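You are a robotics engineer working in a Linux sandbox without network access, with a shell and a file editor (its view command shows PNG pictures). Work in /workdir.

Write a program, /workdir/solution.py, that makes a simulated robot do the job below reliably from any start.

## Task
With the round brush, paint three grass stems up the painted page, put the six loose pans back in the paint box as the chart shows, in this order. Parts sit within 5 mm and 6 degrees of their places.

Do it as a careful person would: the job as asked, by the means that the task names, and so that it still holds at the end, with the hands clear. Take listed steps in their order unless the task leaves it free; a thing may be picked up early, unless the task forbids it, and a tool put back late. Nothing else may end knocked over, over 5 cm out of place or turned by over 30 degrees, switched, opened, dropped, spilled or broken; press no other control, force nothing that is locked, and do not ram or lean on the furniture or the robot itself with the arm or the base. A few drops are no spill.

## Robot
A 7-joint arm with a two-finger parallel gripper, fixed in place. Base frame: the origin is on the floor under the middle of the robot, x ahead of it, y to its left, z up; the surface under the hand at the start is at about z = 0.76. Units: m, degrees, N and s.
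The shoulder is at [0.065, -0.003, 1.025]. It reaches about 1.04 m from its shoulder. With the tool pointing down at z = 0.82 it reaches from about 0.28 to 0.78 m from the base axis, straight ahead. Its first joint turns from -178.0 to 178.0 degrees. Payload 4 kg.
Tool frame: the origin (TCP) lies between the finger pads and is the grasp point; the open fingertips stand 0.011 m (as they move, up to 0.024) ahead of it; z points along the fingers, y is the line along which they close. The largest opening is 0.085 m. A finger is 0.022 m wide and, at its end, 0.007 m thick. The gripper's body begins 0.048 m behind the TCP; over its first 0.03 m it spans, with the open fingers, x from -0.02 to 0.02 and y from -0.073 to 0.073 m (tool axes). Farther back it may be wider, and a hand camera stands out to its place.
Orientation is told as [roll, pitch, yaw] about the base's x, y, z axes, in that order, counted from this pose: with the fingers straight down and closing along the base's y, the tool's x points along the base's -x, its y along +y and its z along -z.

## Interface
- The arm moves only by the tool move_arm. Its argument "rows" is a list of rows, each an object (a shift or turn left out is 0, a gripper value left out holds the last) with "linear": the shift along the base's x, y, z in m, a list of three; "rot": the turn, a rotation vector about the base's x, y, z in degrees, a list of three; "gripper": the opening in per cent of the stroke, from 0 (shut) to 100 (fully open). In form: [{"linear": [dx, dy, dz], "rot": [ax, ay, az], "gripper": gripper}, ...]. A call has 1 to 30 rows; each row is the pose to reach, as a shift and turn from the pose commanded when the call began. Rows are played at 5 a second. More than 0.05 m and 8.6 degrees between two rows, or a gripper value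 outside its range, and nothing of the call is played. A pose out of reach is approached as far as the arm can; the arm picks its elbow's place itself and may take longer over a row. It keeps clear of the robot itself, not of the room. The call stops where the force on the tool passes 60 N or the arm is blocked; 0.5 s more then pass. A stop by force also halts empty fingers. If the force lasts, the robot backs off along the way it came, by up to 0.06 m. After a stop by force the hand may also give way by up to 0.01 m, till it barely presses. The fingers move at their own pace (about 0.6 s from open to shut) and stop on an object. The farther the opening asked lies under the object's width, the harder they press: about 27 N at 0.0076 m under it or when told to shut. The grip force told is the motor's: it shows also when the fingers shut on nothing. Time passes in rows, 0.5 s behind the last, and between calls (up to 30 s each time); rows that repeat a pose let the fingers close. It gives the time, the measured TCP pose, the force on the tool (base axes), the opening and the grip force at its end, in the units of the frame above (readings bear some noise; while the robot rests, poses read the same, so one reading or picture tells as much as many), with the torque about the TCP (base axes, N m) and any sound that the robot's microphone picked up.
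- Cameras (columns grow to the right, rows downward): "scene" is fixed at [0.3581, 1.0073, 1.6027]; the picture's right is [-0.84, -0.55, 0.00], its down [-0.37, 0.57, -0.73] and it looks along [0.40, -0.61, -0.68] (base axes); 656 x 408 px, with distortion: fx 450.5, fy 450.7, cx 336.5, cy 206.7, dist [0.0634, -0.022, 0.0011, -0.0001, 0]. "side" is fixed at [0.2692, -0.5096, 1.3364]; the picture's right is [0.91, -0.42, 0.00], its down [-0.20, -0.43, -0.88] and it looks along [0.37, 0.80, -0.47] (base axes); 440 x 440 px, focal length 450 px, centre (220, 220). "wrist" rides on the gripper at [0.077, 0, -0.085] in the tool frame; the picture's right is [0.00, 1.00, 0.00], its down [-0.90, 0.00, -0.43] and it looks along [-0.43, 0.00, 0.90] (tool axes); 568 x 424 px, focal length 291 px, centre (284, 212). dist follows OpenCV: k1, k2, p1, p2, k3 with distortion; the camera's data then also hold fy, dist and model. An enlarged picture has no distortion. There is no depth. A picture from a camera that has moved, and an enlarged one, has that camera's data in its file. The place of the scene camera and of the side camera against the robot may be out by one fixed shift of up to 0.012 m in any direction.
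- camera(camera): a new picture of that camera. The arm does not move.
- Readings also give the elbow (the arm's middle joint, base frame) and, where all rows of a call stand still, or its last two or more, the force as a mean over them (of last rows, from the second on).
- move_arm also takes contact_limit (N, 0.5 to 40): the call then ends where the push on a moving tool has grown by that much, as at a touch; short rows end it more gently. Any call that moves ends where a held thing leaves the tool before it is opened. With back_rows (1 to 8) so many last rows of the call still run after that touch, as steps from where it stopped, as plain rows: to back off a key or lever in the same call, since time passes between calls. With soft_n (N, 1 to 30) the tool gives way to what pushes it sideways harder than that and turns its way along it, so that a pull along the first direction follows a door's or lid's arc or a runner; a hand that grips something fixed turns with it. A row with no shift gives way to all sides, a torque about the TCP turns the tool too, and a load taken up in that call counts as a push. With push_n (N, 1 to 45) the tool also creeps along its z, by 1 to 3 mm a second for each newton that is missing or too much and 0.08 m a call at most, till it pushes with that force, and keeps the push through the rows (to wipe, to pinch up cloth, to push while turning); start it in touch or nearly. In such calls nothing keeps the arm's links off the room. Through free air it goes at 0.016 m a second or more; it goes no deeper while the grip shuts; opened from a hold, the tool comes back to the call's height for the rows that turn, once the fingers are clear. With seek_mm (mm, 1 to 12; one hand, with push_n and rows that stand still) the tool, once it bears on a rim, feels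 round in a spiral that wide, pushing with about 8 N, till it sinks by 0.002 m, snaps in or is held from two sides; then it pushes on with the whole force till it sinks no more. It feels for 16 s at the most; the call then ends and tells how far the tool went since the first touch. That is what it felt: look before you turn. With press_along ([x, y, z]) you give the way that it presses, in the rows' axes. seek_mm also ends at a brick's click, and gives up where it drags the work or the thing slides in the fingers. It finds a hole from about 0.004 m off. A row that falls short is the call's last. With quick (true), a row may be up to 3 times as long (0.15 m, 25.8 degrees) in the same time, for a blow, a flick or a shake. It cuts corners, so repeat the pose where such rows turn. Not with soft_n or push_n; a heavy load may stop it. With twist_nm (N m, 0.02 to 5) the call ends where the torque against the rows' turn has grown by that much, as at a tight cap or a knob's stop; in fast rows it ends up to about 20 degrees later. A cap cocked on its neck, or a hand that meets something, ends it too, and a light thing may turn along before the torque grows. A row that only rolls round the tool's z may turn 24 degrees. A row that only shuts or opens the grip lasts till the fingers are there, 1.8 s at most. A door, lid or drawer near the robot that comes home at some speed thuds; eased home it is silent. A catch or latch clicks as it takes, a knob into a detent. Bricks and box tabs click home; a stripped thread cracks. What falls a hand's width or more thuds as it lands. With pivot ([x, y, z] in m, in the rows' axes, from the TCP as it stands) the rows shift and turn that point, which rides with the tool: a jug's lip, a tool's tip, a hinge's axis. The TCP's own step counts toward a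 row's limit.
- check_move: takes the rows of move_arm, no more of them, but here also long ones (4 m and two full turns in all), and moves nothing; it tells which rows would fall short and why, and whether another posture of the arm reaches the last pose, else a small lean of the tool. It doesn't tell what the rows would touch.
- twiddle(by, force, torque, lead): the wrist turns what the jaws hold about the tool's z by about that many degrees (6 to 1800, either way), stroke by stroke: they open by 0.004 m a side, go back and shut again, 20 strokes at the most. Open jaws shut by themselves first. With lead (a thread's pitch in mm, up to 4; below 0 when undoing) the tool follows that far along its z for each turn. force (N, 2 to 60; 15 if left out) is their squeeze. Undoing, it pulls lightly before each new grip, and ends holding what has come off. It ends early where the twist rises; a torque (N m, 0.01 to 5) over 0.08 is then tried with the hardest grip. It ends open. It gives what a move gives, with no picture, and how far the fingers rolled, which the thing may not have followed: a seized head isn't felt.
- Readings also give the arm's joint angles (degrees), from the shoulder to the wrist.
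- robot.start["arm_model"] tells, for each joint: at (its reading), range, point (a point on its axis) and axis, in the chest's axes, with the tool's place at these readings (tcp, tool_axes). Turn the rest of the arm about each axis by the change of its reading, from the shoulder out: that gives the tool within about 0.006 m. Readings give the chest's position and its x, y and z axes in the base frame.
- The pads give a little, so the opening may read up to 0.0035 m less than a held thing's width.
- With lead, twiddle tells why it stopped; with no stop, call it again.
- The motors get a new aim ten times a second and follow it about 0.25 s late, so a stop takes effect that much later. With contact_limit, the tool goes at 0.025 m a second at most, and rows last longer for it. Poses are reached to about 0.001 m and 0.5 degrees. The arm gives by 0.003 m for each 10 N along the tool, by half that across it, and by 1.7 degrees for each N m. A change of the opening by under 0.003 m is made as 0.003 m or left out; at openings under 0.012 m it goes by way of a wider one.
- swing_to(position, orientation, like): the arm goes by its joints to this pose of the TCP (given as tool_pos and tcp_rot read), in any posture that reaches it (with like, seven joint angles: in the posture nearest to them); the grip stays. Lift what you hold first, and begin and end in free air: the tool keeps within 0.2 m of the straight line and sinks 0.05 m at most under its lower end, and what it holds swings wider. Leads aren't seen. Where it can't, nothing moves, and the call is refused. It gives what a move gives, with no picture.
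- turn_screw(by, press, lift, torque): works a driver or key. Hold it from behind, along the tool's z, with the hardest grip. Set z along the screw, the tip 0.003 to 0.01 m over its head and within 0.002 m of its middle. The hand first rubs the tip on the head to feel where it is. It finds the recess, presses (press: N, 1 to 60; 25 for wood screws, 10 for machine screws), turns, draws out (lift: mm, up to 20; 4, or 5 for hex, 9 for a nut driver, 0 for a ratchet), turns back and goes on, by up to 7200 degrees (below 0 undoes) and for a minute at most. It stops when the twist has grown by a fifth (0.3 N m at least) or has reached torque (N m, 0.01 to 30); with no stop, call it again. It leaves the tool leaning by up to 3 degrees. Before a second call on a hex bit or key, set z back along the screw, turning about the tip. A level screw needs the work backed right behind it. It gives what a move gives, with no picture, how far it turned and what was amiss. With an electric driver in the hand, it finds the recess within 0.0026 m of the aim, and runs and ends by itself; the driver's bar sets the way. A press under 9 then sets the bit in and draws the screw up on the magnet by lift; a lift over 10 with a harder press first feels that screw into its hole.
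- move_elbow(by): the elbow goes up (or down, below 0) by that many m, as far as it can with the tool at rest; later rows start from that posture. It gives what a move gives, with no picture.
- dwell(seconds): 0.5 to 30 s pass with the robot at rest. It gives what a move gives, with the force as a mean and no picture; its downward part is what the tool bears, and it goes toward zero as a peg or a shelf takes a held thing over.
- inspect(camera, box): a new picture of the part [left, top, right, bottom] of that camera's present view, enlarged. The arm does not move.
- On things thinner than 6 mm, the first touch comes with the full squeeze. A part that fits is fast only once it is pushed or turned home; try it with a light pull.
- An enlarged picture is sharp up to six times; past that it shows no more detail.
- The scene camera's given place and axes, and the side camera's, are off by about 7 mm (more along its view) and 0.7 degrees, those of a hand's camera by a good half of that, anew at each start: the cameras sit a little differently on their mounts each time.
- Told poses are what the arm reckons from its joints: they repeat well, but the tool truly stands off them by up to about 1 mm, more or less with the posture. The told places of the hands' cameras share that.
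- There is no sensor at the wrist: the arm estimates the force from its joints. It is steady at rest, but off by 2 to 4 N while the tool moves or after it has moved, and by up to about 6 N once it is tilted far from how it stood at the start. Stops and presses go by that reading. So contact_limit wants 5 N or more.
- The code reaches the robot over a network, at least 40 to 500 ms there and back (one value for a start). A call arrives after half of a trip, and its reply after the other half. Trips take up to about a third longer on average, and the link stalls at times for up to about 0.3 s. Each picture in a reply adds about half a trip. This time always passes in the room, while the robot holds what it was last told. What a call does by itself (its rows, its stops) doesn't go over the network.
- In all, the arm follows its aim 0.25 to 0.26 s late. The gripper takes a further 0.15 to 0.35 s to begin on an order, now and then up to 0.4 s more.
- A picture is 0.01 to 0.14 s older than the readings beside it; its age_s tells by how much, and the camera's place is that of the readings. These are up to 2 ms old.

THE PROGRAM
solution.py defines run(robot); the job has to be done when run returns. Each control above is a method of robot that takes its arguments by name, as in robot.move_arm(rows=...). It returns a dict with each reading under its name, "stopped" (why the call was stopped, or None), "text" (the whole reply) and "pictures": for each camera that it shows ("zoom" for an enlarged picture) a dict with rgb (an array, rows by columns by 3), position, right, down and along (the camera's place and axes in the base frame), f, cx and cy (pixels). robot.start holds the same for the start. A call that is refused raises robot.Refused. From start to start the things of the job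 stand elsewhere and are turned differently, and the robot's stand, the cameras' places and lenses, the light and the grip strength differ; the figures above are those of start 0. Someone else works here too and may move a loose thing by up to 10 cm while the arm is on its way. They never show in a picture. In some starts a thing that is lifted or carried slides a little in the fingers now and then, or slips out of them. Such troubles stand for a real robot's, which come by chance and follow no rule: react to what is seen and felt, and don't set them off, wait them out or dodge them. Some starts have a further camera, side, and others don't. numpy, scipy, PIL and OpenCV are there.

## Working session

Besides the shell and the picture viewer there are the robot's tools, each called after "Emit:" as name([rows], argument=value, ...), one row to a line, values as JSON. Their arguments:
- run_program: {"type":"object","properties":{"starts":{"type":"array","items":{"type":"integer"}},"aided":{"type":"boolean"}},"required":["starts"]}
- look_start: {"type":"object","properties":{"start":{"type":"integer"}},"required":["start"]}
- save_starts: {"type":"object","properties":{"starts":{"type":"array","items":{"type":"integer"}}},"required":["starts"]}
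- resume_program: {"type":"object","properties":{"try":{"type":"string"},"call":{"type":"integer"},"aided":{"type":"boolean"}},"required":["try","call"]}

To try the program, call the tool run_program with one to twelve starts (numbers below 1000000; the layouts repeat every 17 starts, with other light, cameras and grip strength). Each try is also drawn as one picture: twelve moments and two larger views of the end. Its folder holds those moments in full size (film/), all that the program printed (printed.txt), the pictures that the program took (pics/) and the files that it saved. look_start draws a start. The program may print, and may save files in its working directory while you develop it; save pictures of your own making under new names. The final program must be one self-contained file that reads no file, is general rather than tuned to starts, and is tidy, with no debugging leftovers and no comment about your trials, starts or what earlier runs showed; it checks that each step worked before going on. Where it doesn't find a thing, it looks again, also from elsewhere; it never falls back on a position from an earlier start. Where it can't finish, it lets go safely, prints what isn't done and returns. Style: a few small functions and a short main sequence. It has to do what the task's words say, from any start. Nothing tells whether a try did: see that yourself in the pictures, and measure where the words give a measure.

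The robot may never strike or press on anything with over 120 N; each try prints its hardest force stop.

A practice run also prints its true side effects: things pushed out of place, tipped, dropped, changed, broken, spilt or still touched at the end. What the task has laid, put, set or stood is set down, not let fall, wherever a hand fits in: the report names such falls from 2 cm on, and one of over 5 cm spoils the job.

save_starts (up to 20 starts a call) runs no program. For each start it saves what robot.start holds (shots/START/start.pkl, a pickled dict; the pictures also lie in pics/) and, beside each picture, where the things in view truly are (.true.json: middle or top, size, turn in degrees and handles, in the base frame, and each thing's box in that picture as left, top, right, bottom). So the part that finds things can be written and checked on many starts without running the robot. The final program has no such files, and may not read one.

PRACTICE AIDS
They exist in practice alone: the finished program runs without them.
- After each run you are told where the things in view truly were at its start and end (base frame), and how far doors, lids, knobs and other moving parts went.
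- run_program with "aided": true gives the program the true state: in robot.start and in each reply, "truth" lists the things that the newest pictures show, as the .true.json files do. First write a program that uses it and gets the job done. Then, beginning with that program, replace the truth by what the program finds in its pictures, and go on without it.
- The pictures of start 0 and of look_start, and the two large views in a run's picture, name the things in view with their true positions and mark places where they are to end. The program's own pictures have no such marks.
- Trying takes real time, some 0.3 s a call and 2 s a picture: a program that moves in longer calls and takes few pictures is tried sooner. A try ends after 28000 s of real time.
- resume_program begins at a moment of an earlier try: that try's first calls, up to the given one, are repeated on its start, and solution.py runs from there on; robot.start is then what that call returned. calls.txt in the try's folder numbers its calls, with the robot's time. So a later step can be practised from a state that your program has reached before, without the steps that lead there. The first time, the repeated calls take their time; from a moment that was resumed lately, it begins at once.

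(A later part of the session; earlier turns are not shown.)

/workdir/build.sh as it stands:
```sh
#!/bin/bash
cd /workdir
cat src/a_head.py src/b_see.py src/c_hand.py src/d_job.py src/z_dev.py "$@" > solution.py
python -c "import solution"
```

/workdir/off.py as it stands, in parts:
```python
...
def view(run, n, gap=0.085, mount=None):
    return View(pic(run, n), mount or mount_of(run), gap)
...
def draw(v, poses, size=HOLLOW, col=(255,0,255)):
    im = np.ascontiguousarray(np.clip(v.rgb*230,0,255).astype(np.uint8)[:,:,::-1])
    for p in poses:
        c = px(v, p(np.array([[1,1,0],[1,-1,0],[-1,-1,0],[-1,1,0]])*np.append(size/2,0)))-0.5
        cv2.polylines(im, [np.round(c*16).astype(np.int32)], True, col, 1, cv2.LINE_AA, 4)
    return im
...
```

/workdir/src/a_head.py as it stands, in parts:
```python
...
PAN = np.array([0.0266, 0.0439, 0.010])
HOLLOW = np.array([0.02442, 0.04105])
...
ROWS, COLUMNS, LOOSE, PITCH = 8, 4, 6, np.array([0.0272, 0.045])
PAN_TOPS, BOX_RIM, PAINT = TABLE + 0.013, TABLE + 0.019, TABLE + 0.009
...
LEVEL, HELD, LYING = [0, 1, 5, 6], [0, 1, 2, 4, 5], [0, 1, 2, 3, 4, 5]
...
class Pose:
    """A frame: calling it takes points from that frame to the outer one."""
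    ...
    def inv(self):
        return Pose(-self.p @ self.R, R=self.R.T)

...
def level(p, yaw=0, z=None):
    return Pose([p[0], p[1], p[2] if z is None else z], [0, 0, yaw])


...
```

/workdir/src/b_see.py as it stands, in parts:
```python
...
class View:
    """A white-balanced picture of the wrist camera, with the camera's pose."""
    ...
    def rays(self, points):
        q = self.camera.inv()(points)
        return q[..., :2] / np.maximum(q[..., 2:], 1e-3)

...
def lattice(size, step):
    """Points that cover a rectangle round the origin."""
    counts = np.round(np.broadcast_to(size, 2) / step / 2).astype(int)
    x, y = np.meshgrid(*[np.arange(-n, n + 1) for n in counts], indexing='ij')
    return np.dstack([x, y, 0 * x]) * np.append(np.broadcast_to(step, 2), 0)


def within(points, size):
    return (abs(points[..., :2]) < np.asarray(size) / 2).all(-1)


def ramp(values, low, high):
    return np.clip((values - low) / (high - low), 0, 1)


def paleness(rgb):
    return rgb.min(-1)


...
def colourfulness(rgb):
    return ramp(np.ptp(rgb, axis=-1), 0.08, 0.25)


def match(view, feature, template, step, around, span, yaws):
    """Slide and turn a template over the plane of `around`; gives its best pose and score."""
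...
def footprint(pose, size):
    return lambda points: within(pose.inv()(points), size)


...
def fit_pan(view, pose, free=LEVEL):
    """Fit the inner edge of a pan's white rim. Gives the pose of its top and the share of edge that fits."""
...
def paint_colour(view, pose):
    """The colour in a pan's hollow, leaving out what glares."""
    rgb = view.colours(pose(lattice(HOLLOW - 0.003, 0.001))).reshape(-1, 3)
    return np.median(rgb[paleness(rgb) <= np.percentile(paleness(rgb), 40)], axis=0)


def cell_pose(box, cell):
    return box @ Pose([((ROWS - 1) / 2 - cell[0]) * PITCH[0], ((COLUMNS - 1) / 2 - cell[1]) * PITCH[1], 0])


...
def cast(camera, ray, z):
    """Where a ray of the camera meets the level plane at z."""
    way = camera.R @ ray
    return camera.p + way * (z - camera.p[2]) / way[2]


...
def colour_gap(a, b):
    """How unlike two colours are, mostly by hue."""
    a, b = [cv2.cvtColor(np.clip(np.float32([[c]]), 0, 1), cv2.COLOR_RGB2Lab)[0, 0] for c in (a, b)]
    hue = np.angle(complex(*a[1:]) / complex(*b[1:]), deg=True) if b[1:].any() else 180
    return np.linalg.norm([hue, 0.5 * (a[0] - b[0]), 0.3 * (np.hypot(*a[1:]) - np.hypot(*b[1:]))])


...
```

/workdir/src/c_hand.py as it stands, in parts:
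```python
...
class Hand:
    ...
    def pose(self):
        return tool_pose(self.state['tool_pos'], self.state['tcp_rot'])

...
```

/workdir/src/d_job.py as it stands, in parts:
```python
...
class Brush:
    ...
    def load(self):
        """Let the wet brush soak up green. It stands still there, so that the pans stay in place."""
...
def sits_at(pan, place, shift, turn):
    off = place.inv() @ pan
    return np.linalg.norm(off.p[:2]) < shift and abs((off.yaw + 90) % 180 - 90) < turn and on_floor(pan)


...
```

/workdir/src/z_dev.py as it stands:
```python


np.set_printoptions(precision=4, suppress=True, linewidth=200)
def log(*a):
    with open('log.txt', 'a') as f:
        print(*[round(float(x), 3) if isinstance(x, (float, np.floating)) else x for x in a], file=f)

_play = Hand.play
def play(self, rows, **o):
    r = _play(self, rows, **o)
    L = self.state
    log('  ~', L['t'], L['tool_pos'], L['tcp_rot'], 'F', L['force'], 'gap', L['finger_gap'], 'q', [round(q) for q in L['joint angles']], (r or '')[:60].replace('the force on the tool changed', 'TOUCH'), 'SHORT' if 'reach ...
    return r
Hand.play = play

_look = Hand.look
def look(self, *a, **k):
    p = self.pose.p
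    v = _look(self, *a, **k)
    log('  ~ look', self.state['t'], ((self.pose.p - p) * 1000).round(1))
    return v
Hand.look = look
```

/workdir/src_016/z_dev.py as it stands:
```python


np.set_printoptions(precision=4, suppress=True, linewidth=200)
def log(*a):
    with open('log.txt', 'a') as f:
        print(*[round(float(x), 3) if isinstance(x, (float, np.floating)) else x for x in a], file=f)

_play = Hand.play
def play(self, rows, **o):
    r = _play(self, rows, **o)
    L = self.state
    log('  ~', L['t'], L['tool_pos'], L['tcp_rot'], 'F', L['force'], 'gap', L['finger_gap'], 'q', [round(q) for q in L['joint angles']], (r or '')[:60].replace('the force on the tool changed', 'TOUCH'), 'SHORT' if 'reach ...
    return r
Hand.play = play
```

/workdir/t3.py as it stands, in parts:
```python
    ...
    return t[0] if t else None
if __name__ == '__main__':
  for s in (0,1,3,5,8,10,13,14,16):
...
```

Emit:
run_program(starts=[2], aided=true)

```text
start 2: the program ran to its end; ended at 145 s after 84 calls; force stops 0; side effects: none; picture: runs/023_start2/film.png
truly, at the start (base frame, m): round brush middle [0.521, 0.507, 0.775], turned 85.0 degrees; painted page middle [0.659, 0.5, 0.769], turned to -0.0 degrees (shut 0.0, open 180.0); orange paint pan middle [0.481, 0.132, 0.765], turned 3.0 degrees; scarlet paint pan middle [0.46, 0.327, 0.765], turned 22.0 degrees; olive green paint pan middle [0.459, 0.258, 0.765], turned 15.0 degrees; lemon yellow paint pan middle [0.474, 0.053, 0.765], turned -2.0 degrees; sky blue paint pan middle [0.457, 0.414, 0.765], turned -23.0 degrees; mint green paint pan middle [0.452, 0.193, 0.765], turned -18.0 degrees; white paint pan middle [0.54, 0.172, 0.768], turned -95.0 degrees; forest green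 paint pan middle [0.544, 0.216, 0.768], turned -95.0 degrees; blue grey paint pan middle [0.567, 0.167, 0.768], turned -95.0 degrees; ochre yellow paint pan middle [0.548, 0.261, 0.768], turned -95.0 degrees; pine green paint pan middle [0.571, 0.212, 0.768], turned -95.0 degrees; raw umber paint pan middle [0.594, 0.165, 0.768], turned -95.0 degrees; black paint pan middle [0.598, 0.209, 0.768], turned -95.0 degrees; crimson paint pan middle [0.552, 0.305, 0.768], turned -95.0 degrees
truly, at the end (base frame, m): round brush middle [0.521, 0.507, 0.775], turned 85.0 degrees; painted page middle [0.659, 0.5, 0.769], turned to -0.0 degrees (shut 0.0, open 180.0); orange paint pan middle [0.481, 0.132, 0.765], turned 3.0 degrees; scarlet paint pan middle [0.46, 0.326, 0.765], turned 22.0 degrees; olive green paint pan middle [0.459, 0.258, 0.765], turned 15.0 degrees; lemon yellow paint pan middle [0.474, 0.053, 0.765], turned -2.0 degrees; sky blue paint pan middle [0.398, 0.396, 0.765], turned -24.0 degrees; mint green paint pan middle [0.452, 0.192, 0.765], turned -18.0 degrees; white paint pan middle [0.54, 0.172, 0.768], turned -95.0 degrees; forest green paint pan middle [0.544, 0.216, 0.768], turned -95.0 degrees; blue grey paint pan middle [0.567, 0.167, 0.768], turned -95.0 degrees; ochre yellow paint pan middle [0.548, 0.261, 0.768], turned -95.0 degrees; pine green paint pan middle [0.571, 0.212, 0.768], turned -95.0 degrees; raw umber paint pan middle [0.594, 0.165, 0.768], turned -95.0 degrees; black paint pan middle [0.598, 0.209, 0.768], turned -95.0 degrees; crimson paint pan middle [0.552, 0.305, 0.768], turned -95.0 degrees
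truly, parts that move: painted page turns from 0 (shut) to 180 (open) degrees: -0 at the start, -0 to -0 on the way, -0 at the end
```

```bash
cd /workdir && awk '/^pan /{f=1} f' runs/023_start2/log.txt | cut -c1-220 | grep -v look | head -70
```

```text
pan [0.4801 0.1327 0.77  ] 93.395 0.0 0.821 11.173
  ~ 54.9 [0.4802, 0.131, 0.8293] [-0.2, 22.0, -87.5] F [0.8, 0.7, 2.1] gap 0.02 q [-36, 54, -63, 108, 38, 43, 52]   
  ~ 56.0 [0.4809, 0.1308, 0.801] [-0.1, 22.0, -87.0] F [1.8, -0.1, 2.1] gap 0.02 q [-34, 57, -60, 108, 40, 40, 52]   
  ~ 58.5 [0.4806, 0.131, 0.7932] [-0.1, 22.0, -86.5] F [2.2, -0.4, 2.4] gap 0.02 q [-34, 57, -59, 108, 41, 39, 52]   
inner False [-0.0214  0.3583 -0.622 ] 0.02
  ~ 60.2 [0.4805, 0.1311, 0.7931] [-0.1, 22.0, -86.5] F [2.1, -0.3, 2.4] gap 0.033 q [-34, 57, -59, 108, 41, 39, 52]   
opened 0.033 0.1 t: 60.2
tool_pos: [0.4805, 0.1311, 0.7931]
tcp_rot: [-0.1, 22.0, -86.5]
force: [2.1, -0.3, 2.4]
mean force: [2.15, -0.34, 2.42]
wrist_torque: [0.03, 0.3, 0.3]
finger_gap: 0.0326
grip_force: 0.1
joint angles: [-33.9, 57.3, -59.3, 108.3, 41.1, 38.9, 52.0]
elbow: [0.347, -0.2031, 1.2568]
joints allow a
  ~ 61.2 [0.4803, 0.1309, 0.8081] [0.0, 22.0, -86.5] F [2.3, 0.1, -1.4] gap 0.033 q [-35, 56, -61, 108, 40, 41, 52]   
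lifted 0.033 0.0
seen [ 4.9039 -0.7938 15.2369] 50.755 0.232 [[0.481, 0.132, 0.781]]
  ~ 62.8 [0.42, 0.131, 0.8072] [0.2, 21.9, -86.6] F [2.7, -0.2, 0.9] gap 0.033 q [-37, 51, -60, 120, 41, 32, 48]   
seen [ 3.9051 -0.665  14.5212] 49.95 0.269 [[0.421, 0.132, 0.78]]
  ~ 64.3 [0.4805, 0.131, 0.8071] [0.0, 22.0, -86.5] F [0.8, 0.2, 1.4] gap 0.033 q [-35, 56, -61, 108, 40, 41, 52]   
  ~ 68.0 [0.4807, 0.1309, 0.7933] [0.1, 21.9, -86.5] F [2.3, 0.2, 2.8] gap 0.033 q [-34, 57, -59, 109, 42, 39, 52]   
  ~ 69.7 [0.4805, 0.131, 0.7932] [0.1, 21.9, -86.5] F [2.3, 0.3, 2.8] gap 0.02 q [-34, 57, -59, 109, 42, 38, 52]   
  ~ 71.0 [0.4803, 0.1309, 0.8501] [0.2, 21.9, -86.6] F [2.0, 0.2, 0.5] gap 0.02 q [-37, 52, -66, 106, 36, 46, 54]   
  ~ 72.7 [0.4588, 0.3262, 0.8304] [0.0, 21.8, -68.0] F [0.9, -0.5, 1.4] gap 0.02 q [-7, 59, -63, 94, 39, 49, 51]   
  ~ 74.4 [0.4588, 0.3258, 0.8304] [0.1, 22.0, -68.0] F [1.2, -0.1, 1.2] gap 0.056 q [-7, 59, -63, 94, 39, 49, 51]   
pan [0.459  0.3269 0.77  ] 111.648 0.0 1.0 3.483
  ~ 76.5 [0.4588, 0.3258, 0.8304] [0.1, 22.0, -68.0] F [1.1, -0.1, 1.2] gap 0.02 q [-7, 59, -63, 94, 39, 49, 51]   
  ~ 77.6 [0.4596, 0.3243, 0.8002] [-0.1, 22.0, -68.5] F [1.4, -1.4, 1.6] gap 0.02 q [-6, 61, -60, 95, 40, 46, 50]   
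  ~ 79.9 [0.46, 0.3253, 0.7929] [-0.1, 22.0, -68.5] F [1.6, -1.2, 2.1] gap 0.02 q [-6, 62, -59, 95, 41, 45, 50]   
inner False [-0.2174  0.3785 -0.3776] 0.02
  ~ 81.6 [0.46, 0.3253, 0.7929] [-0.2, 22.0, -68.5] F [1.4, -1.1, 1.9] gap 0.037 q [-6, 62, -59, 95, 41, 45, 50]   
opened 0.037 0.0 t: 81.6
tool_pos: [0.46, 0.3253, 0.7929]
tcp_rot: [-0.2, 22.0, -68.5]
force: [1.4, -1.1, 1.9]
mean force: [1.52, -1.14, 1.95]
wrist_torque: [0.18, 0.22, 0.29]
finger_gap: 0.0371
grip_force: 0.0
joint angles: [-6.2, 61.8, -59.3, 94.9, 40.9, 45.1, 50.5]
elbow: [0.4251, -0.0481, 1.2292]
joints allow a 
  ~ 82.5 [0.4595, 0.3253, 0.8078] [-0.1, 21.9, -68.5] F [1.6, -1.4, -0.2] gap 0.038 q [-7, 61, -61, 95, 41, 47, 50]   
lifted 0.038 0.0
seen [ 2.1612  0.4257 11.0977] 11.941 0.126 [[0.459, 0.326, 0.781]]
  ~ 84.0 [0.3999, 0.3244, 0.8076] [0.0, 21.8, -68.5] F [2.5, 0.5, 0.3] gap 0.037 q [-6, 56, -60, 106, 42, 39, 43]   
seen [ 2.7476 -0.509  12.9164] 13.49 0.095 [[0.4, 0.326, 0.781]]
  ~ 85.6 [0.4604, 0.3255, 0.8082] [-0.3, 22.1, -68.5] F [1.0, -0.9, 1.4] gap 0.037 q [-7, 61, -61, 94, 40, 47, 51]   
  ~ 89.5 [0.4603, 0.3246, 0.7923] [-0.2, 22.0, -68.5] F [1.7, -0.8, 3.1] gap 0.037 q [-6, 62, -60, 95, 41, 45, 50]   
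  ~ 91.6 [0.4603, 0.3245, 0.7925] [-0.2, 22.0, -68.5] F [1.7, -1.0, 3.1] gap 0.02 q [-6, 62, -60, 95, 41, 45, 50]   
  ~ 92.9 [0.4602, 0.325, 0.85] [-0.1, 21.9, -68.5] F [2.1, -0.8, -0.9] gap 0.02 q [-8, 58, -64, 93, 38, 52, 51]   
  ~ 94.8 [0.4559, 0.4127, 0.8301] [-0.3, 22.2, -114.0] F [2.5, -0.5, 0.3] gap 0.02 q [19, 44, -35, 100, 36, 24, -6]   
  ~ 96.5 [0.4559, 0.4126, 0.83] [-0.2, 22.2, -113.9] F [2.4, -0.6, 0.5] gap 0.056 q [19, 44, -35, 100, 36, 24, -6]   
pan [0.4579 0.411  0.77  ] 69.156 0.0 0.0 181.345
  ~ 99.5 [0.4389, 0.414, 0.9787] [-0.2, -0.3, -179.7] F [2.2, -0.1, -0.2] gap 0.056 q [37, 39, -21, 65, 13, 78, -56]   
find [(1.0, array([0.3986, 0.3965, 0.77  ]), 66, 0), (72.7, array([0.4519, 0.1932, 0.77  ]), 72, 0), (130.1, array([0.4587, 0.2583, 0.77  ]), 105, 0), (130.9, array([0.4595, 0.3259, 0.77  ]), 112, 0)]
  ~ 102.7 [0.398, 0.3953, 0.8302] [0.4, 22.1, -113.9] F [2.1, 0.9, 1.7] gap 0.056 q [24, 38, -30, 111, 39, 17, -15]   
  ~ 104.0 [0.3983, 0.3953, 0.8305] [0.3, 22.0, -114.1] F [2.1, 0.9, 1.8] gap 0.056 q [24, 38, -30, 111, 39, 17, -15]   
pan [0.3987 0.3965 0.77  ] 65.995 0.0 1.0 2.388
  ~ 106.1 [0.3983, 0.3953, 0.8305] [0.3, 22.0, -114.1] F [2.2, 1.2, 2.0] gap 0.02 q [24, 38, -30, 111, 39, 17, -15]   
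  ~ 107.2 [0.3984, 0.3946, 0.8018] [-0.2, 22.3, -113.8] F [1.7, -1.2, 1.8] gap 0.02 q [27, 40, -26, 112, 41, 12, -17]   
  ~ 109.8 [0.3984, 0.3951, 0.7934] [-0.1, 22.3, -113.8] F [2.8, -0.5, 2.2] gap 0.02 q [28, 41, -24, 113, 42, 10, -17]   
inner False [-0.0067  0.3368  0.2468] 0.02
  ~ 111.5 [0.3982, 0.395, 0.7933] [-0.2, 22.3, -113.8] F [2.8, -0.3, 2.1] gap 0.033 q [28, 41, -24, 113, 42, 10, -17]   
opened 0.033 0.1 t: 111.5
tool_pos: [0.3982, 0.395, 0.7933]
tcp_rot: [-0.2, 22.3, -113.8]
```

```bash
cd /workdir && grep -E '^(inner|seen|lifted)' runs/023_start2/log.txt | cut -c1-150; python - <<'E'
import cv2, glob, numpy as np
fs = sorted(glob.glob('runs/023_start2/pics/*_zoom.png'))
print([f[-12:-9] for f in fs])
sel=[fs[4],fs[7],fs[-4],fs[-1]]
ims=[cv2.resize(cv2.imread(f),(480,358)) for f in sel[:4]]
cv2.imwrite('m.png', np.vstack([np.hstack(ims[:2]),np.hstack(ims[2:])])); print(sel)
E
```

```text
inner False [-0.0214  0.3583 -0.622 ] 0.02
lifted 0.033 0.0
seen [ 4.9039 -0.7938 15.2369] 50.755 0.232 [[0.481, 0.132, 0.781]]
seen [ 3.9051 -0.665  14.5212] 49.95 0.269 [[0.421, 0.132, 0.78]]
inner False [-0.2174  0.3785 -0.3776] 0.02
lifted 0.038 0.0
seen [ 2.1612  0.4257 11.0977] 11.941 0.126 [[0.459, 0.326, 0.781]]
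seen [ 2.7476 -0.509  12.9164] 13.49 0.095 [[0.4, 0.326, 0.781]]
inner False [-0.0067  0.3368  0.2468] 0.02
lifted 0.033 0.0
seen [ 5.7986  1.8509 21.7209] 54.217 0.25 [[0.399, 0.397, 0.781]]
seen [ 6.0388 -0.9195 20.6772] 53.405 0.217 [[0.339, 0.396, 0.781]]
inner False [ 0.126  -0.119   0.3004] 0.02
lifted 0.03 0.1
seen [ 3.5246  1.0482 11.6849] 45.578 0.179 [[0.452, 0.192, 0.781]]
seen [ 3.6425  2.073  11.1016] 46.702 0.183 [[0.391, 0.192, 0.78]]
['007', '010', '012', '028', '035', '037', '046', '054', '056', '065', '071', '078', '080', '089', '096', '098']
['runs/023_start2/pics/035_zoom.png', 'runs/023_start2/pics/054_zoom.png', 'runs/023_start2/pics/080_zoom.png', 'runs/023_start2/pics/098_zoom.png']
```

View /workdir/m.png

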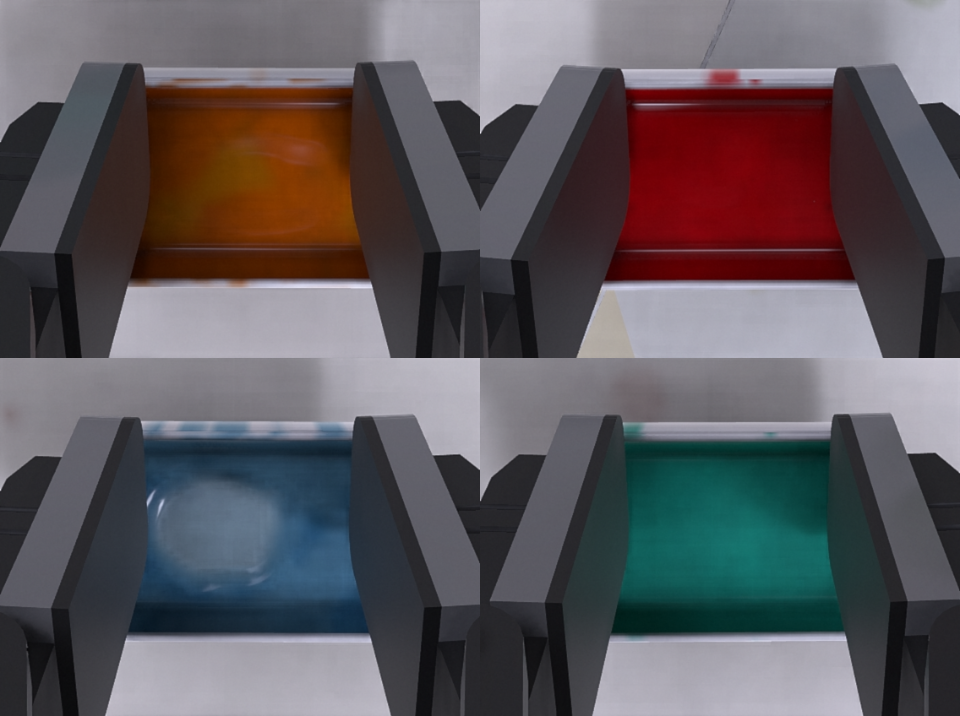

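```bash
cd /workdir && ./build.sh && cat > t23.py <<'E'
import pickle, time, sys
from off import *
def mk(d):
    v = View.__new__(View); v.camera = Pose(d['p'], R=d['R']); v.f, v.centre, v.gap, v.rgb = d['f'], d['centre'], d['gap'], d['rgb'].astype(np.float32); return v
D = [(s, e) for s in (11, 14, 5, 2) for e in pickle.load(open(f'runs/022_start{s}/data.pkl', 'rb'))]
if __name__ == '__main__':
    ims = []
    for k, (s, e) in enumerate(D):
        v = mk(e['views'][0]); t = e['truth']
        im = draw(v, [level(np.array(t['centre']) + [0, 0, .005], t['yaw'] + 90)])
        im = cv2.resize(im, (256, 191), interpolation=cv2.INTER_AREA); cv2.putText(im, f"{k} s{s} t{t['tilt']} z{t['centre'][2]}", (3, 14), 0, .45, (255, 255, 255), 2); cv2.putText(im, f"{k} s{s} t{t['tilt']} z{t['centre'][2]}", (3, 14), 0, .45, (0, 0, 0), 1); ims.append(im)
    while len(ims) % 7: ims.append(0 * im)
    cv2.imwrite('m.png', np.vstack([np.hstack(ims[i:i + 7]) for i in range(0, len(ims), 7)])); print(len(D))
E
python t23.py
```

```text
49
```

View /workdir/m.png

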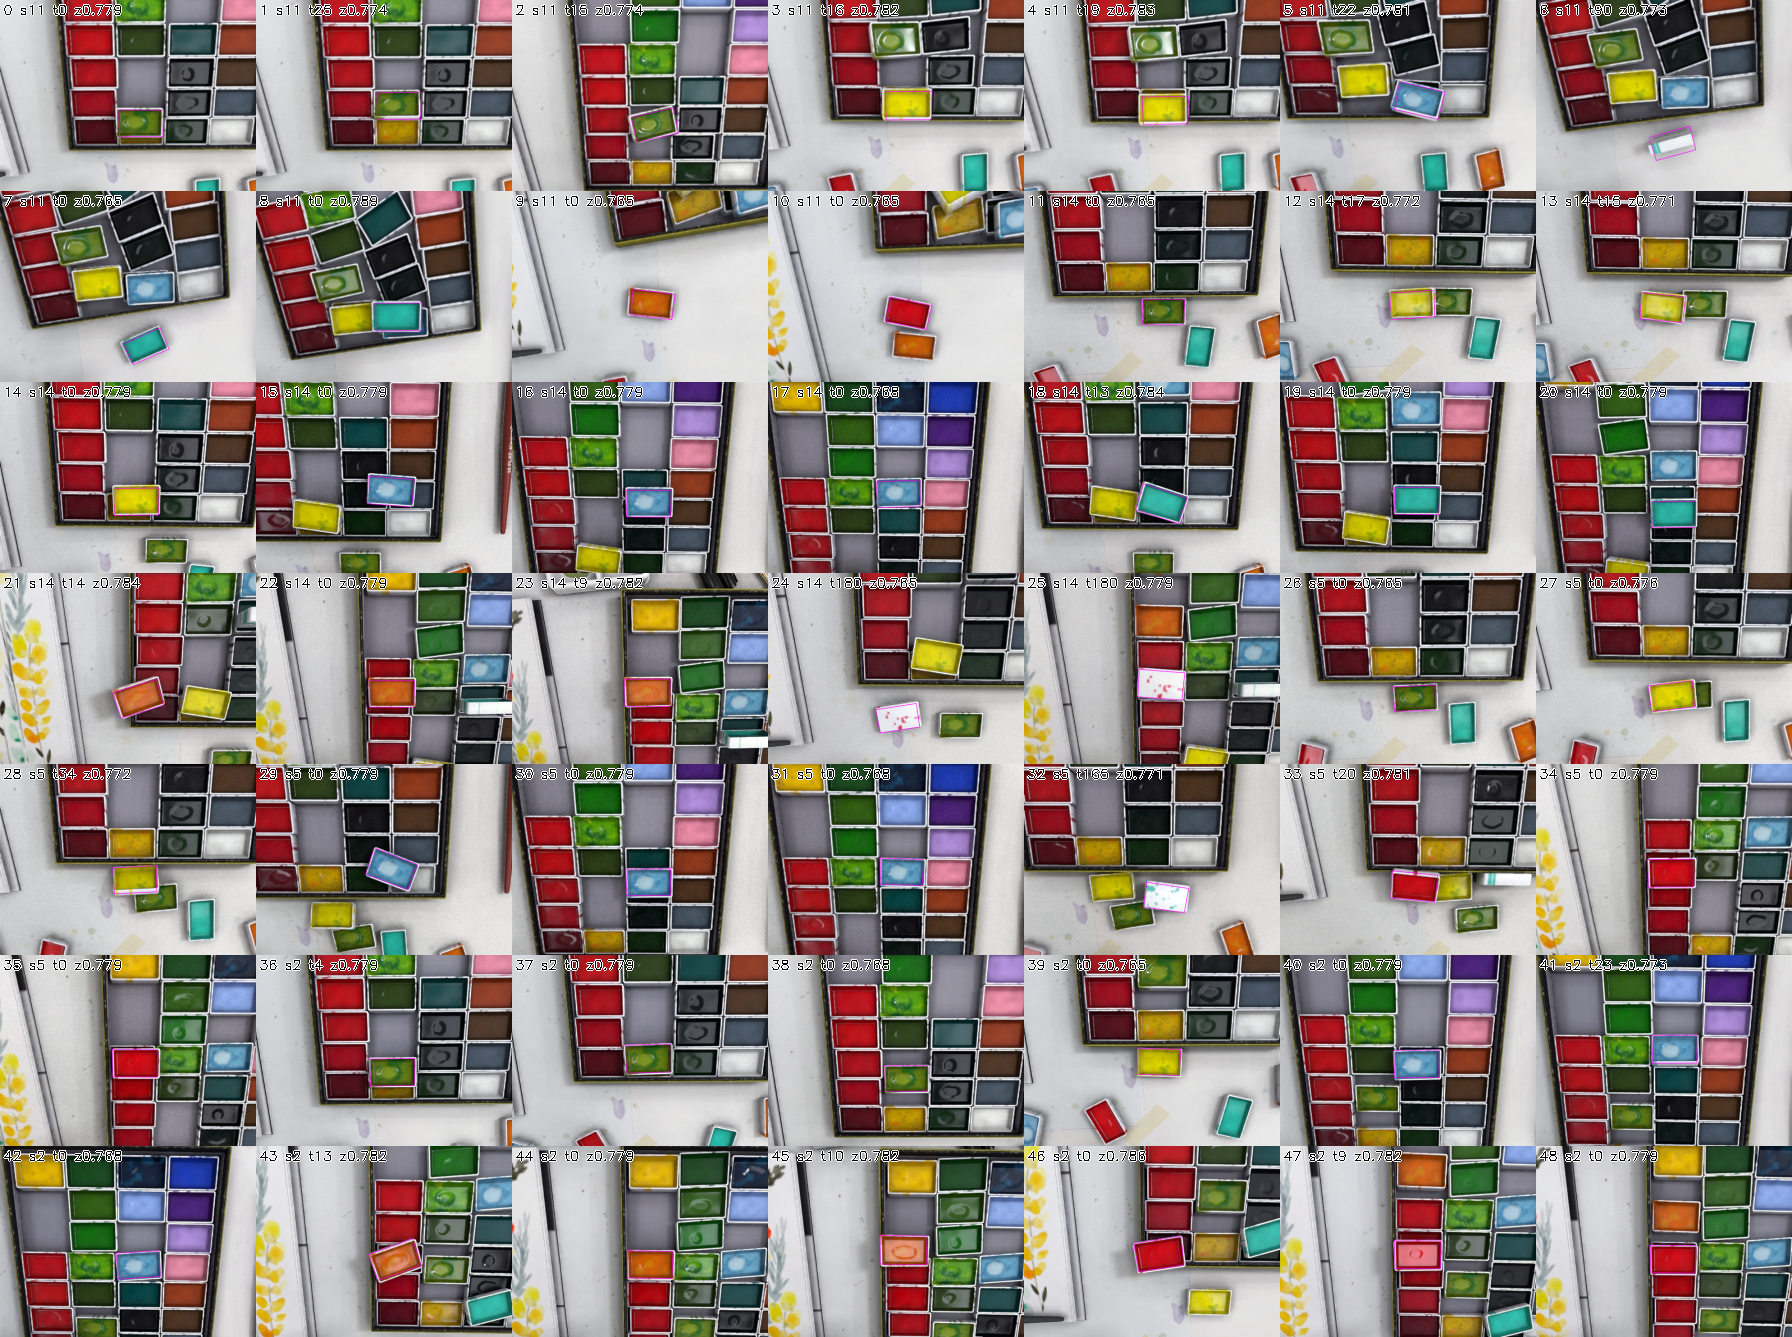

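```bash
cd /workdir && cat > t24.py <<'E'
from t23 import *
from multiprocessing import Pool

def hue_likeness(colour):
    way = colour - colour.mean(); way = way / np.linalg.norm(way)
    def feature(rgb):
        tint = rgb - rgb.mean(-1, keepdims=True)
        return ramp(tint @ way / (np.linalg.norm(tint, axis=-1) + 0.02), 0.5, 0.9) - ramp(paleness(rgb), 0.5, 0.8) * (1 - colourfulness(rgb))
    return feature

def fit_lying(view, guess):
    starts = [Pose(cast(view.camera, view.camera.inv()(guess.p), guess.p[2] + dz), R=(guess @ Pose(rpy=(0, pitch, 0))).R) for dz, pitch in ((0, 0), (0.007, 0), (-0.007, 0), (0, 22), (0, -22))]
    return max((fit_pan(view, start, LYING) for start in starts), key=lambda found: found[1])

def blot(view, pose):
    corners = pose(np.array([[1, 1, 0], [1, -1, 0], [-1, -1, 0], [-1, 1, 0]]) * np.append(HOLLOW / 2 - 0.002, 0))
    cv2.fillConvexPoly(view.rgb, (view.centre + view.f * view.rays(corners)).astype(np.int32), (0.3, 0.3, 0.3))

def one(k):
    s, e = D[k]; v = mk(e['views'][0]); t = e['truth']; box = level(*e['box'])
    top = np.array(t['centre']) + [0, 0, .005]
    known = [cell_pose(box, c) for c in np.argwhere(e['filled'])]
    grid = lattice(PAN[:2] + 0.002, 0.001)
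    template = within(grid, HOLLOW) * 2.0 - 1
    out = []; t0 = time.time()
    for n in range(6):
        guess, score = match(v, hue_likeness(e['colour']), template, 0.001, level(e['near'], z=PAN_TOPS + 0.005), 0.06, range(-45, 135, 6))
        pan, share = fit_lying(v, guess)
        g = colour_gap(e['colour'], paint_colour(v, pan))
        kn = any(sits_at(pan, p, 0.005, 6) for p in known)
        err = (pan.p - top) * 1000
        hit = np.linalg.norm((guess.p - top)[:2]) < 0.008
        out.append(f"{'HIT' if hit else 'oth'} sc{score:.2f} sh{share:.2f} g{g:.0f} {'K' if kn else '-'} z{(pan.p[2]-PAN_TOPS)*1000:.0f} t{pan.tilt:.0f}" + (f" e{err.round(0)}" if hit else ''))
        if hit: break
        blot(v, guess)
    p2, sh2 = fit_lying(mk(e['views'][1]), guess if share < .5 else pan)
    return f"{k} t{t['tilt']} " + ' | '.join(out[-4:]) + f" || sh{sh2:.2f} t{p2.tilt:.0f} e{((p2.p-top)*1000).round(0)} g{colour_gap(e['colour'], paint_colour(mk(e['views'][1]), p2)):.0f} {time.time()-t0:.0f}s"
if __name__ == '__main__':
    cv2.setNumThreads(1)
    with Pool(4) as p:
        for l in p.map(one, [k for k in range(len(D)) if D[k][1]['truth']['tilt'] < 60]): print(l)
E
OMP_NUM_THREADS=1 OPENBLAS_NUM_THREADS=1 python t24.py
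```

```text
0 t0 HIT sc0.81 sh1.00 g3 - z9 t3 e[ 1.  1. -2.] || sh0.93 t3 e[ 1.  2. -0.] g3 1s
1 t25 oth sc0.66 sh1.00 g175 K z-2 t1 | oth sc0.66 sh1.00 g102 K z-2 t1 | oth sc0.66 sh1.00 g102 K z-2 t1 | oth sc0.66 sh1.00 g102 K z-2 t1 || sh0.00 t11 e[ 28. -43.  15.] g174 8s
2 t15 oth sc0.82 sh1.00 g9 K z-0 t1 | HIT sc0.80 sh1.00 g4 - z5 t16 e[ 1.  1. -1.] || sh0.96 t17 e[1. 1. 0.] g2 2s
3 t16 HIT sc0.68 sh1.00 g2 - z14 t17 e[ 2.  2. -0.] || sh0.96 t17 e[3. 2. 0.] g4 2s
4 t19 HIT sc0.62 sh1.00 g2 - z14 t19 e[ 2.  2. -1.] || sh0.93 t19 e[ 3.  3. -0.] g8 2s
5 t22 HIT sc0.78 sh1.00 g1 - z12 t22 e[ 2.  2. -1.] || sh1.00 t22 e[2. 2. 0.] g5 1s
7 t0 HIT sc0.85 sh1.00 g5 - z-5 t1 e[ 1.  2. -2.] || sh1.00 t1 e[ 1.  2. -0.] g8 2s
8 t0 oth sc0.70 sh0.43 g166 - z-1 t4 | oth sc0.70 sh0.43 g166 - z-1 t4 | oth sc0.70 sh0.43 g166 - z-1 t4 | oth sc0.70 sh0.43 g166 - z-1 t4 || sh0.00 t1 e[ 45. -58. -16.] g181 7s
9 t0 HIT sc0.85 sh1.00 g11 - z-4 t3 e[ 1.  2. -1.] || sh0.89 t1 e[1. 2. 0.] g11 2s
10 t0 oth sc0.85 sh1.00 g23 - z-5 t1 | HIT sc0.84 sh1.00 g2 - z-5 t2 e[ 0.  2. -2.] || sh1.00 t1 e[0. 2. 0.] g3 3s
11 t0 oth sc0.78 sh1.00 g103 - z-3 t1 | oth sc0.78 sh1.00 g103 - z-3 t1 | oth sc0.78 sh1.00 g103 - z-3 t1 | oth sc0.78 sh1.00 g103 - z-3 t1 || sh0.29 t44 e[-42. -34. -11.] g62 7s
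12 t17 oth sc0.83 sh1.00 g25 - z1 t1 | HIT sc0.74 sh1.00 g10 - z5 t18 e[2. 1. 1.] || sh0.96 t17 e[ 2.  1. -1.] g10 3s
13 t15 oth sc0.82 sh1.00 g25 - z1 t1 | HIT sc0.75 sh1.00 g10 - z4 t16 e[1. 1. 1.] || sh0.96 t14 e[ 1.  1. -1.] g9 3s
14 t0 oth sc0.71 sh1.00 g34 - z-2 t2 | HIT sc0.68 sh1.00 g1 - z12 t4 e[ 2. -0.  1.] || sh0.89 t1 e[ 2. -0. -0.] g0 3s
15 t0 HIT sc0.81 sh1.00 g4 - z11 t3 e[ 1. -1.  0.] || sh1.00 t1 e[ 2. -1.  0.] g3 2s
16 t0 oth sc0.76 sh1.00 g17 - z0 t0 | HIT sc0.73 sh1.00 g3 - z11 t3 e[ 1. -1.  0.] || sh1.00 t1 e[ 2. -1.  0.] g3 2s
17 t0 oth sc0.84 sh1.00 g28 - z1 t1 | HIT sc0.82 sh1.00 g2 - z1 t3 e[ 1. -1.  1.] || sh1.00 t0 e[ 2. -0.  1.] g4 2s
18 t13 HIT sc0.84 sh1.00 g4 - z16 t14 e[ 0. -2.  0.] || sh1.00 t14 e[ 1. -2.  0.] g10 1s
19 t0 HIT sc0.81 sh1.00 g4 - z11 t2 e[ 1. -1. -0.] || sh1.00 t0 e[ 2. -0. -0.] g8 1s
20 t0 HIT sc0.82 sh1.00 g4 - z11 t2 e[ 1. -1.  0.] || sh1.00 t0 e[ 2. -1. -0.] g9 1s
21 t14 oth sc0.80 sh1.00 g22 K z-0 t1 | oth sc0.79 sh1.00 g19 K z0 t0 | HIT sc0.70 sh1.00 g7 - z16 t13 e[ 1. -2. -0.] || sh0.89 t14 e[ 1. -2.  0.] g8 3s
22 t0 oth sc0.81 sh1.00 g19 K z-0 t1 | HIT sc0.64 sh1.00 g7 - z11 t2 e[ 1. -0.  0.] || sh0.89 t1 e[ 2. -0. -0.] g8 3s
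23 t9 oth sc0.80 sh1.00 g35 - z1 t1 | oth sc0.79 sh1.00 g18 K z-0 t0 | HIT sc0.68 sh1.00 g7 - z15 t10 e[ 1. -2.  1.] || sh0.89 t9 e[ 2. -1.  0.] g8 3s
26 t0 oth sc0.80 sh1.00 g102 - z-3 t0 | oth sc0.80 sh1.00 g102 - z-3 t0 | oth sc0.80 sh1.00 g102 - z-3 t0 | oth sc0.80 sh1.00 g102 - z-3 t0 || sh0.03 t46 e[-28. -43.  11.] g62 5s
27 t0 oth sc0.75 sh1.00 g89 - z-4 t0 | oth sc0.75 sh1.00 g89 - z-4 t0 | oth sc0.75 sh1.00 g89 - z-4 t0 | oth sc0.75 sh1.00 g89 - z-4 t0 || sh0.00 t0 e[-36. -64. -10.] g34 6s
28 t34 oth sc0.75 sh1.00 g89 - z-4 t0 | oth sc0.75 sh1.00 g89 - z-4 t0 | oth sc0.75 sh1.00 g89 - z-4 t0 | oth sc0.75 sh1.00 g89 - z-4 t0 || sh0.00 t0 e[-52. -65.  -6.] g36 6s
29 t0 HIT sc0.81 sh1.00 g5 - z11 t2 e[-1. -1. -0.] || sh1.00 t1 e[-0. -1. -0.] g5 1s
30 t0 HIT sc0.78 sh1.00 g5 - z10 t2 e[-1. -1. -1.] || sh1.00 t1 e[-0. -1. -0.] g3 2s
31 t0 oth sc0.87 sh1.00 g28 - z1 t1 | HIT sc0.81 sh1.00 g4 - z0 t4 e[-1. -1.  0.] || sh1.00 t1 e[-0. -1.  0.] g7 2s
33 t20 oth sc0.76 sh1.00 g25 - z-1 t4 | oth sc0.75 sh1.00 g11 - z-1 t1 | HIT sc0.74 sh1.00 g2 - z11 t20 e[-1. -1. -2.] || sh1.00 t20 e[-1. -1. -1.] g2 3s
34 t0 oth sc0.79 sh1.00 g6 - z-1 t2 | oth sc0.79 sh1.00 g8 - z-1 t1 | HIT sc0.72 sh1.00 g3 - z10 t2 e[-0. -2. -1.] || sh1.00 t0 e[-0. -2. -1.] g5 3s
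35 t0 oth sc0.80 sh1.00 g5 - z-1 t1 | HIT sc0.73 sh1.00 g3 - z10 t2 e[-0. -1. -1.] || sh1.00 t0 e[-0. -1. -1.] g5 2s
36 t4 HIT sc0.81 sh1.00 g5 - z11 t4 e[-0. -1.  0.] || sh0.96 t6 e[-0. -1. -0.] g3 1s
37 t0 HIT sc0.85 sh1.00 g4 - z12 t4 e[-1. -0.  1.] || sh0.96 t3 e[-0. -0. -0.] g5 1s
38 t0 oth sc0.81 sh1.00 g8 K z1 t2 | HIT sc0.81 sh1.00 g4 - z1 t4 e[-1. -1.  1.] || sh0.96 t3 e[-1. -1.  0.] g5 2s
39 t0 oth sc0.81 sh1.00 g25 K z1 t2 | HIT sc0.76 sh1.00 g3 - z-2 t4 e[-1. -0.  1.] || sh0.96 t1 e[-0. -1.  0.] g6 2s
40 t0 HIT sc0.79 sh1.00 g2 - z12 t4 e[-1. -1.  1.] || sh1.00 t1 e[-1. -1. -0.] g1 1s
41 t23 oth sc0.84 sh1.00 g26 - z1 t1 | oth sc0.78 sh1.00 g58 - z-0 t1 | HIT sc0.76 sh1.00 g4 - z5 t23 e[ 1. -1.  0.] || sh1.00 t23 e[ 1. -1. -0.] g7 3s
42 t0 oth sc0.83 sh1.00 g26 - z0 t1 | HIT sc0.77 sh1.00 g2 - z1 t3 e[-1. -0.  1.] || sh1.00 t1 e[-1. -1.  1.] g1 1s
43 t13 oth sc0.81 sh1.00 g19 - z-0 t1 | oth sc0.78 sh1.00 g36 - z-1 t1 | oth sc0.75 sh0.82 g20 - z0 t3 | HIT sc0.74 sh1.00 g9 - z13 t12 e[-2. -2. -1.] || sh0.93 t13 e[-1. -2. -1.] g9 4s
44 t0 oth sc0.83 sh1.00 g17 - z-0 t1 | HIT sc0.76 sh1.00 g9 - z12 t5 e[-0. -1.  1.] || sh0.86 t1 e[ 0. -1. -0.] g13 1s
45 t10 oth sc0.81 sh1.00 g17 - z-0 t1 | oth sc0.80 sh1.00 g37 - z1 t1 | HIT sc0.71 sh1.00 g8 - z15 t11 e[-1. -2.  1.] || sh0.86 t9 e[-1. -2. -0.] g12 1s
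46 t0 oth sc0.80 sh1.00 g11 - z0 t1 | oth sc0.78 sh1.00 g15 - z0 t1 | HIT sc0.74 sh1.00 g4 - z17 t1 e[-1. -0. -1.] || sh1.00 t0 e[-1. -0. -1.] g3 2s
47 t9 oth sc0.79 sh1.00 g10 - z-0 t2 | oth sc0.79 sh1.00 g17 - z-1 t1 | HIT sc0.71 sh1.00 g6 - z13 t9 e[-1. -1. -1.] || sh1.00 t9 e[-1. -1. -0.] g3 1s
48 t0 oth sc0.85 sh1.00 g20 K z1 t4 | oth sc0.80 sh1.00 g10 - z-1 t0 | HIT sc0.71 sh1.00 g4 - z10 t3 e[-1. -1. -1.] || sh1.00 t0 e[-1. -1. -1.] g2 1s
```

```bash
cd /workdir && cat > t24.py <<'E'
from t23 import *
from multiprocessing import Pool
from copy import deepcopy

def fit_lying(view, guess):
    starts = [Pose(cast(view.camera, view.camera.inv()(guess.p), guess.p[2] + dz), R=(guess @ Pose(rpy=(0, pitch, 0))).R) for dz, pitch in ((0, 0), (0.007, 0), (-0.007, 0), (0, 22), (0, -22))]
    return max((fit_pan(view, start, LYING) for start in starts), key=lambda found: found[1])

def pans_like(view, near, span, colour):
    tint = (colour - colour.mean()) / np.linalg.norm(colour - colour.mean())
    def likeness(rgb):
        return ramp(rgb @ tint / (np.sqrt(3) * rgb.std(-1) + 0.03), 0.5, 0.9) * ramp(paleness(rgb), 0.75, 0.55)
    hollow, left = within(lattice(PAN[:2] + 0.002, 0.001), HOLLOW), deepcopy(view)
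    for _ in range(8):
        guess, score = match(left, likeness, hollow, 0.001, level(near, z=PAN_TOPS + 0.005), span, range(-42, 138, 6))
        if score < 0.3: return
        pan, share = fit_lying(view, guess)
        yield guess, score, pan, share
        pixels = view.centre + view.f * view.rays(guess(lattice(HOLLOW - 0.004, HOLLOW / 2 - 0.002)))
        cv2.fillConvexPoly(left.rgb, cv2.convexHull(pixels.reshape(-1, 2).astype(np.int32)), 0)

def one(k):
    s, e = D[k]; v = mk(e['views'][0]); t = e['truth']; box = level(*e['box'])
    top = np.array(t['centre']) + [0, 0, .005]
    known = [cell_pose(box, c) for c in np.argwhere(e['filled'])]
    out = []; t0 = time.time(); hit = False
    for guess, score, pan, share in pans_like(v, e['near'], 0.07, e['colour']):
        g = colour_gap(e['colour'], paint_colour(v, pan))
        kn = abs(pan.p[2] - PAN_TOPS) < 0.004 and pan.tilt < 9 and any(footprint(p, PITCH)(pan.p) for p in known)
        err = (pan.p - top) * 1000
        hit = np.linalg.norm((pan.p - top)[:2]) < 0.008 and share > .6
        if hit or (share > .6 and g < 19 and not kn): out.append(f"{'HIT' if hit else 'FALSE'} n{len(out)} sc{score:.2f} sh{share:.2f} g{g:.0f} {'K' if kn else '-'} z{(pan.p[2]-PAN_TOPS)*1000:.0f} t{pan.tilt:.0f}" + (f" e{err.round(0)}" if hit else ''))
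        else: out.append('')
        if hit: break
    return f"{k} t{t['tilt']} " + '|'.join(out) + ('' if hit else ' MISS') + f" {time.time()-t0:.0f}s"
if __name__ == '__main__':
    cv2.setNumThreads(1)
    with Pool(4) as p:
        for l in p.map(one, [k for k in range(len(D)) if D[k][1]['truth']['tilt'] < 60]): print(l)
E
OMP_NUM_THREADS=1 OPENBLAS_NUM_THREADS=1 python t24.py
```

```text
0 t0 HIT n0 sc0.89 sh1.00 g3 - z9 t3 e[ 1.  1. -2.] 2s
1 t25 |HIT n1 sc0.73 sh1.00 g3 - z4 t26 e[ 3.  2. -2.] 2s
2 t15 ||HIT n2 sc0.81 sh1.00 g4 - z5 t16 e[ 1.  1. -1.] 4s
3 t16 HIT n0 sc0.78 sh1.00 g2 - z14 t17 e[ 2.  2. -0.] 1s
4 t19 HIT n0 sc0.74 sh1.00 g2 - z14 t19 e[ 2.  2. -1.] 1s
5 t22 ||HIT n2 sc0.68 sh1.00 g1 - z12 t22 e[ 2.  2. -1.] 3s
7 t0 HIT n0 sc0.84 sh1.00 g5 - z-5 t1 e[ 1.  2. -2.] 2s
8 t0 |HIT n1 sc0.76 sh1.00 g5 - z20 t1 e[ 1.  2. -1.] 2s
9 t0 HIT n0 sc0.85 sh1.00 g11 K z-4 t3 e[ 1.  2. -1.] 1s
10 t0 |HIT n1 sc0.84 sh1.00 g2 - z-5 t2 e[ 0.  2. -2.] 3s
11 t0 |HIT n1 sc0.76 sh1.00 g5 - z-2 t5 e[ 1. -1.  1.] 2s
12 t17 |HIT n1 sc0.80 sh1.00 g10 - z5 t18 e[2. 1. 1.] 3s
13 t15 |HIT n1 sc0.80 sh1.00 g10 - z4 t16 e[1. 1. 1.] 3s
14 t0 HIT n0 sc0.76 sh1.00 g1 - z12 t4 e[ 2. -0.  1.] 1s
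15 t0 |HIT n1 sc0.67 sh1.00 g4 - z11 t4 e[ 1. -1.  0.] 3s
16 t0 HIT n0 sc0.72 sh1.00 g3 - z11 t3 e[ 1. -1.  0.] 1s
17 t0 ||HIT n2 sc0.74 sh1.00 g2 - z1 t3 e[ 1. -1.  1.] 4s
18 t13 HIT n0 sc0.90 sh1.00 g4 - z17 t14 e[ 0. -2.  1.] 1s
19 t0 HIT n0 sc0.95 sh1.00 g4 - z11 t3 e[ 1. -1. -0.] 1s
20 t0 HIT n0 sc0.91 sh1.00 g4 - z11 t2 e[ 1. -1.  0.] 1s
21 t14 ||HIT n2 sc0.81 sh1.00 g7 - z16 t13 e[ 1. -2. -0.] 4s
22 t0 |HIT n1 sc0.80 sh1.00 g8 - z11 t2 e[ 1. -0.  0.] 3s
23 t9 ||HIT n2 sc0.81 sh1.00 g7 - z15 t10 e[ 1. -2.  1.] 3s
26 t0 |HIT n1 sc0.79 sh1.00 g2 - z-4 t3 e[ 0. -1. -1.] 2s
27 t0 |HIT n1 sc0.81 sh1.00 g2 - z8 t4 e[-0. -1. -0.] 2s
28 t34 |HIT n1 sc0.81 sh1.00 g8 - z3 t34 e[ 2. -1. -1.] 3s
29 t0 |HIT n1 sc0.69 sh1.00 g5 - z11 t2 e[-1. -1. -0.] 3s
30 t0 HIT n0 sc0.73 sh1.00 g5 - z10 t2 e[-1. -1. -1.] 1s
31 t0 ||HIT n2 sc0.75 sh1.00 g4 - z0 t4 e[-1. -1.  0.] 4s
33 t20 |||HIT n3 sc0.77 sh1.00 g2 - z11 t21 e[-1. -1. -2.] 5s
34 t0 |FALSE n1 sc0.88 sh1.00 g6 - z-1 t2|HIT n2 sc0.83 sh1.00 g3 - z10 t1 e[-0. -2. -1.] 3s
35 t0 HIT n0 sc0.91 sh1.00 g3 - z10 t2 e[-0. -1. -1.] 1s
36 t4 HIT n0 sc0.88 sh1.00 g5 - z11 t4 e[-0. -1.  0.] 1s
37 t0 HIT n0 sc0.85 sh1.00 g4 - z12 t3 e[-1. -0.  1.] 1s
38 t0 HIT n0 sc0.85 sh1.00 g4 - z1 t4 e[-1. -1.  1.] 1s
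39 t0 |HIT n1 sc0.88 sh1.00 g3 - z-2 t4 e[-1. -0.  1.] 3s
40 t0 |HIT n1 sc0.72 sh1.00 g2 - z12 t4 e[-1. -1.  1.] 3s
41 t23 ||HIT n2 sc0.67 sh1.00 g4 - z5 t23 e[ 1. -1.  0.] 2s
42 t0 ||||HIT n4 sc0.76 sh1.00 g2 - z1 t3 e[-1. -0.  1.] 3s
43 t13 |||HIT n3 sc0.80 sh1.00 g9 - z13 t12 e[-2. -2. -1.] 4s
44 t0 |||HIT n3 sc0.86 sh1.00 g9 - z12 t4 e[-0. -1.  1.] 3s
45 t10 ||HIT n2 sc0.80 sh1.00 g8 - z15 t10 e[-1. -2.  1.] 2s
46 t0 |||HIT n3 sc0.76 sh1.00 g4 - z17 t0 e[-1. -0. -1.] 3s
47 t9 ||FALSE n2 sc0.88 sh1.00 g10 - z-0 t2|HIT n3 sc0.83 sh1.00 g6 - z13 t9 e[-1. -1. -1.] 3s
48 t0 ||HIT n2 sc0.87 sh1.00 g4 - z10 t3 e[-1. -1. -1.] 1s
```

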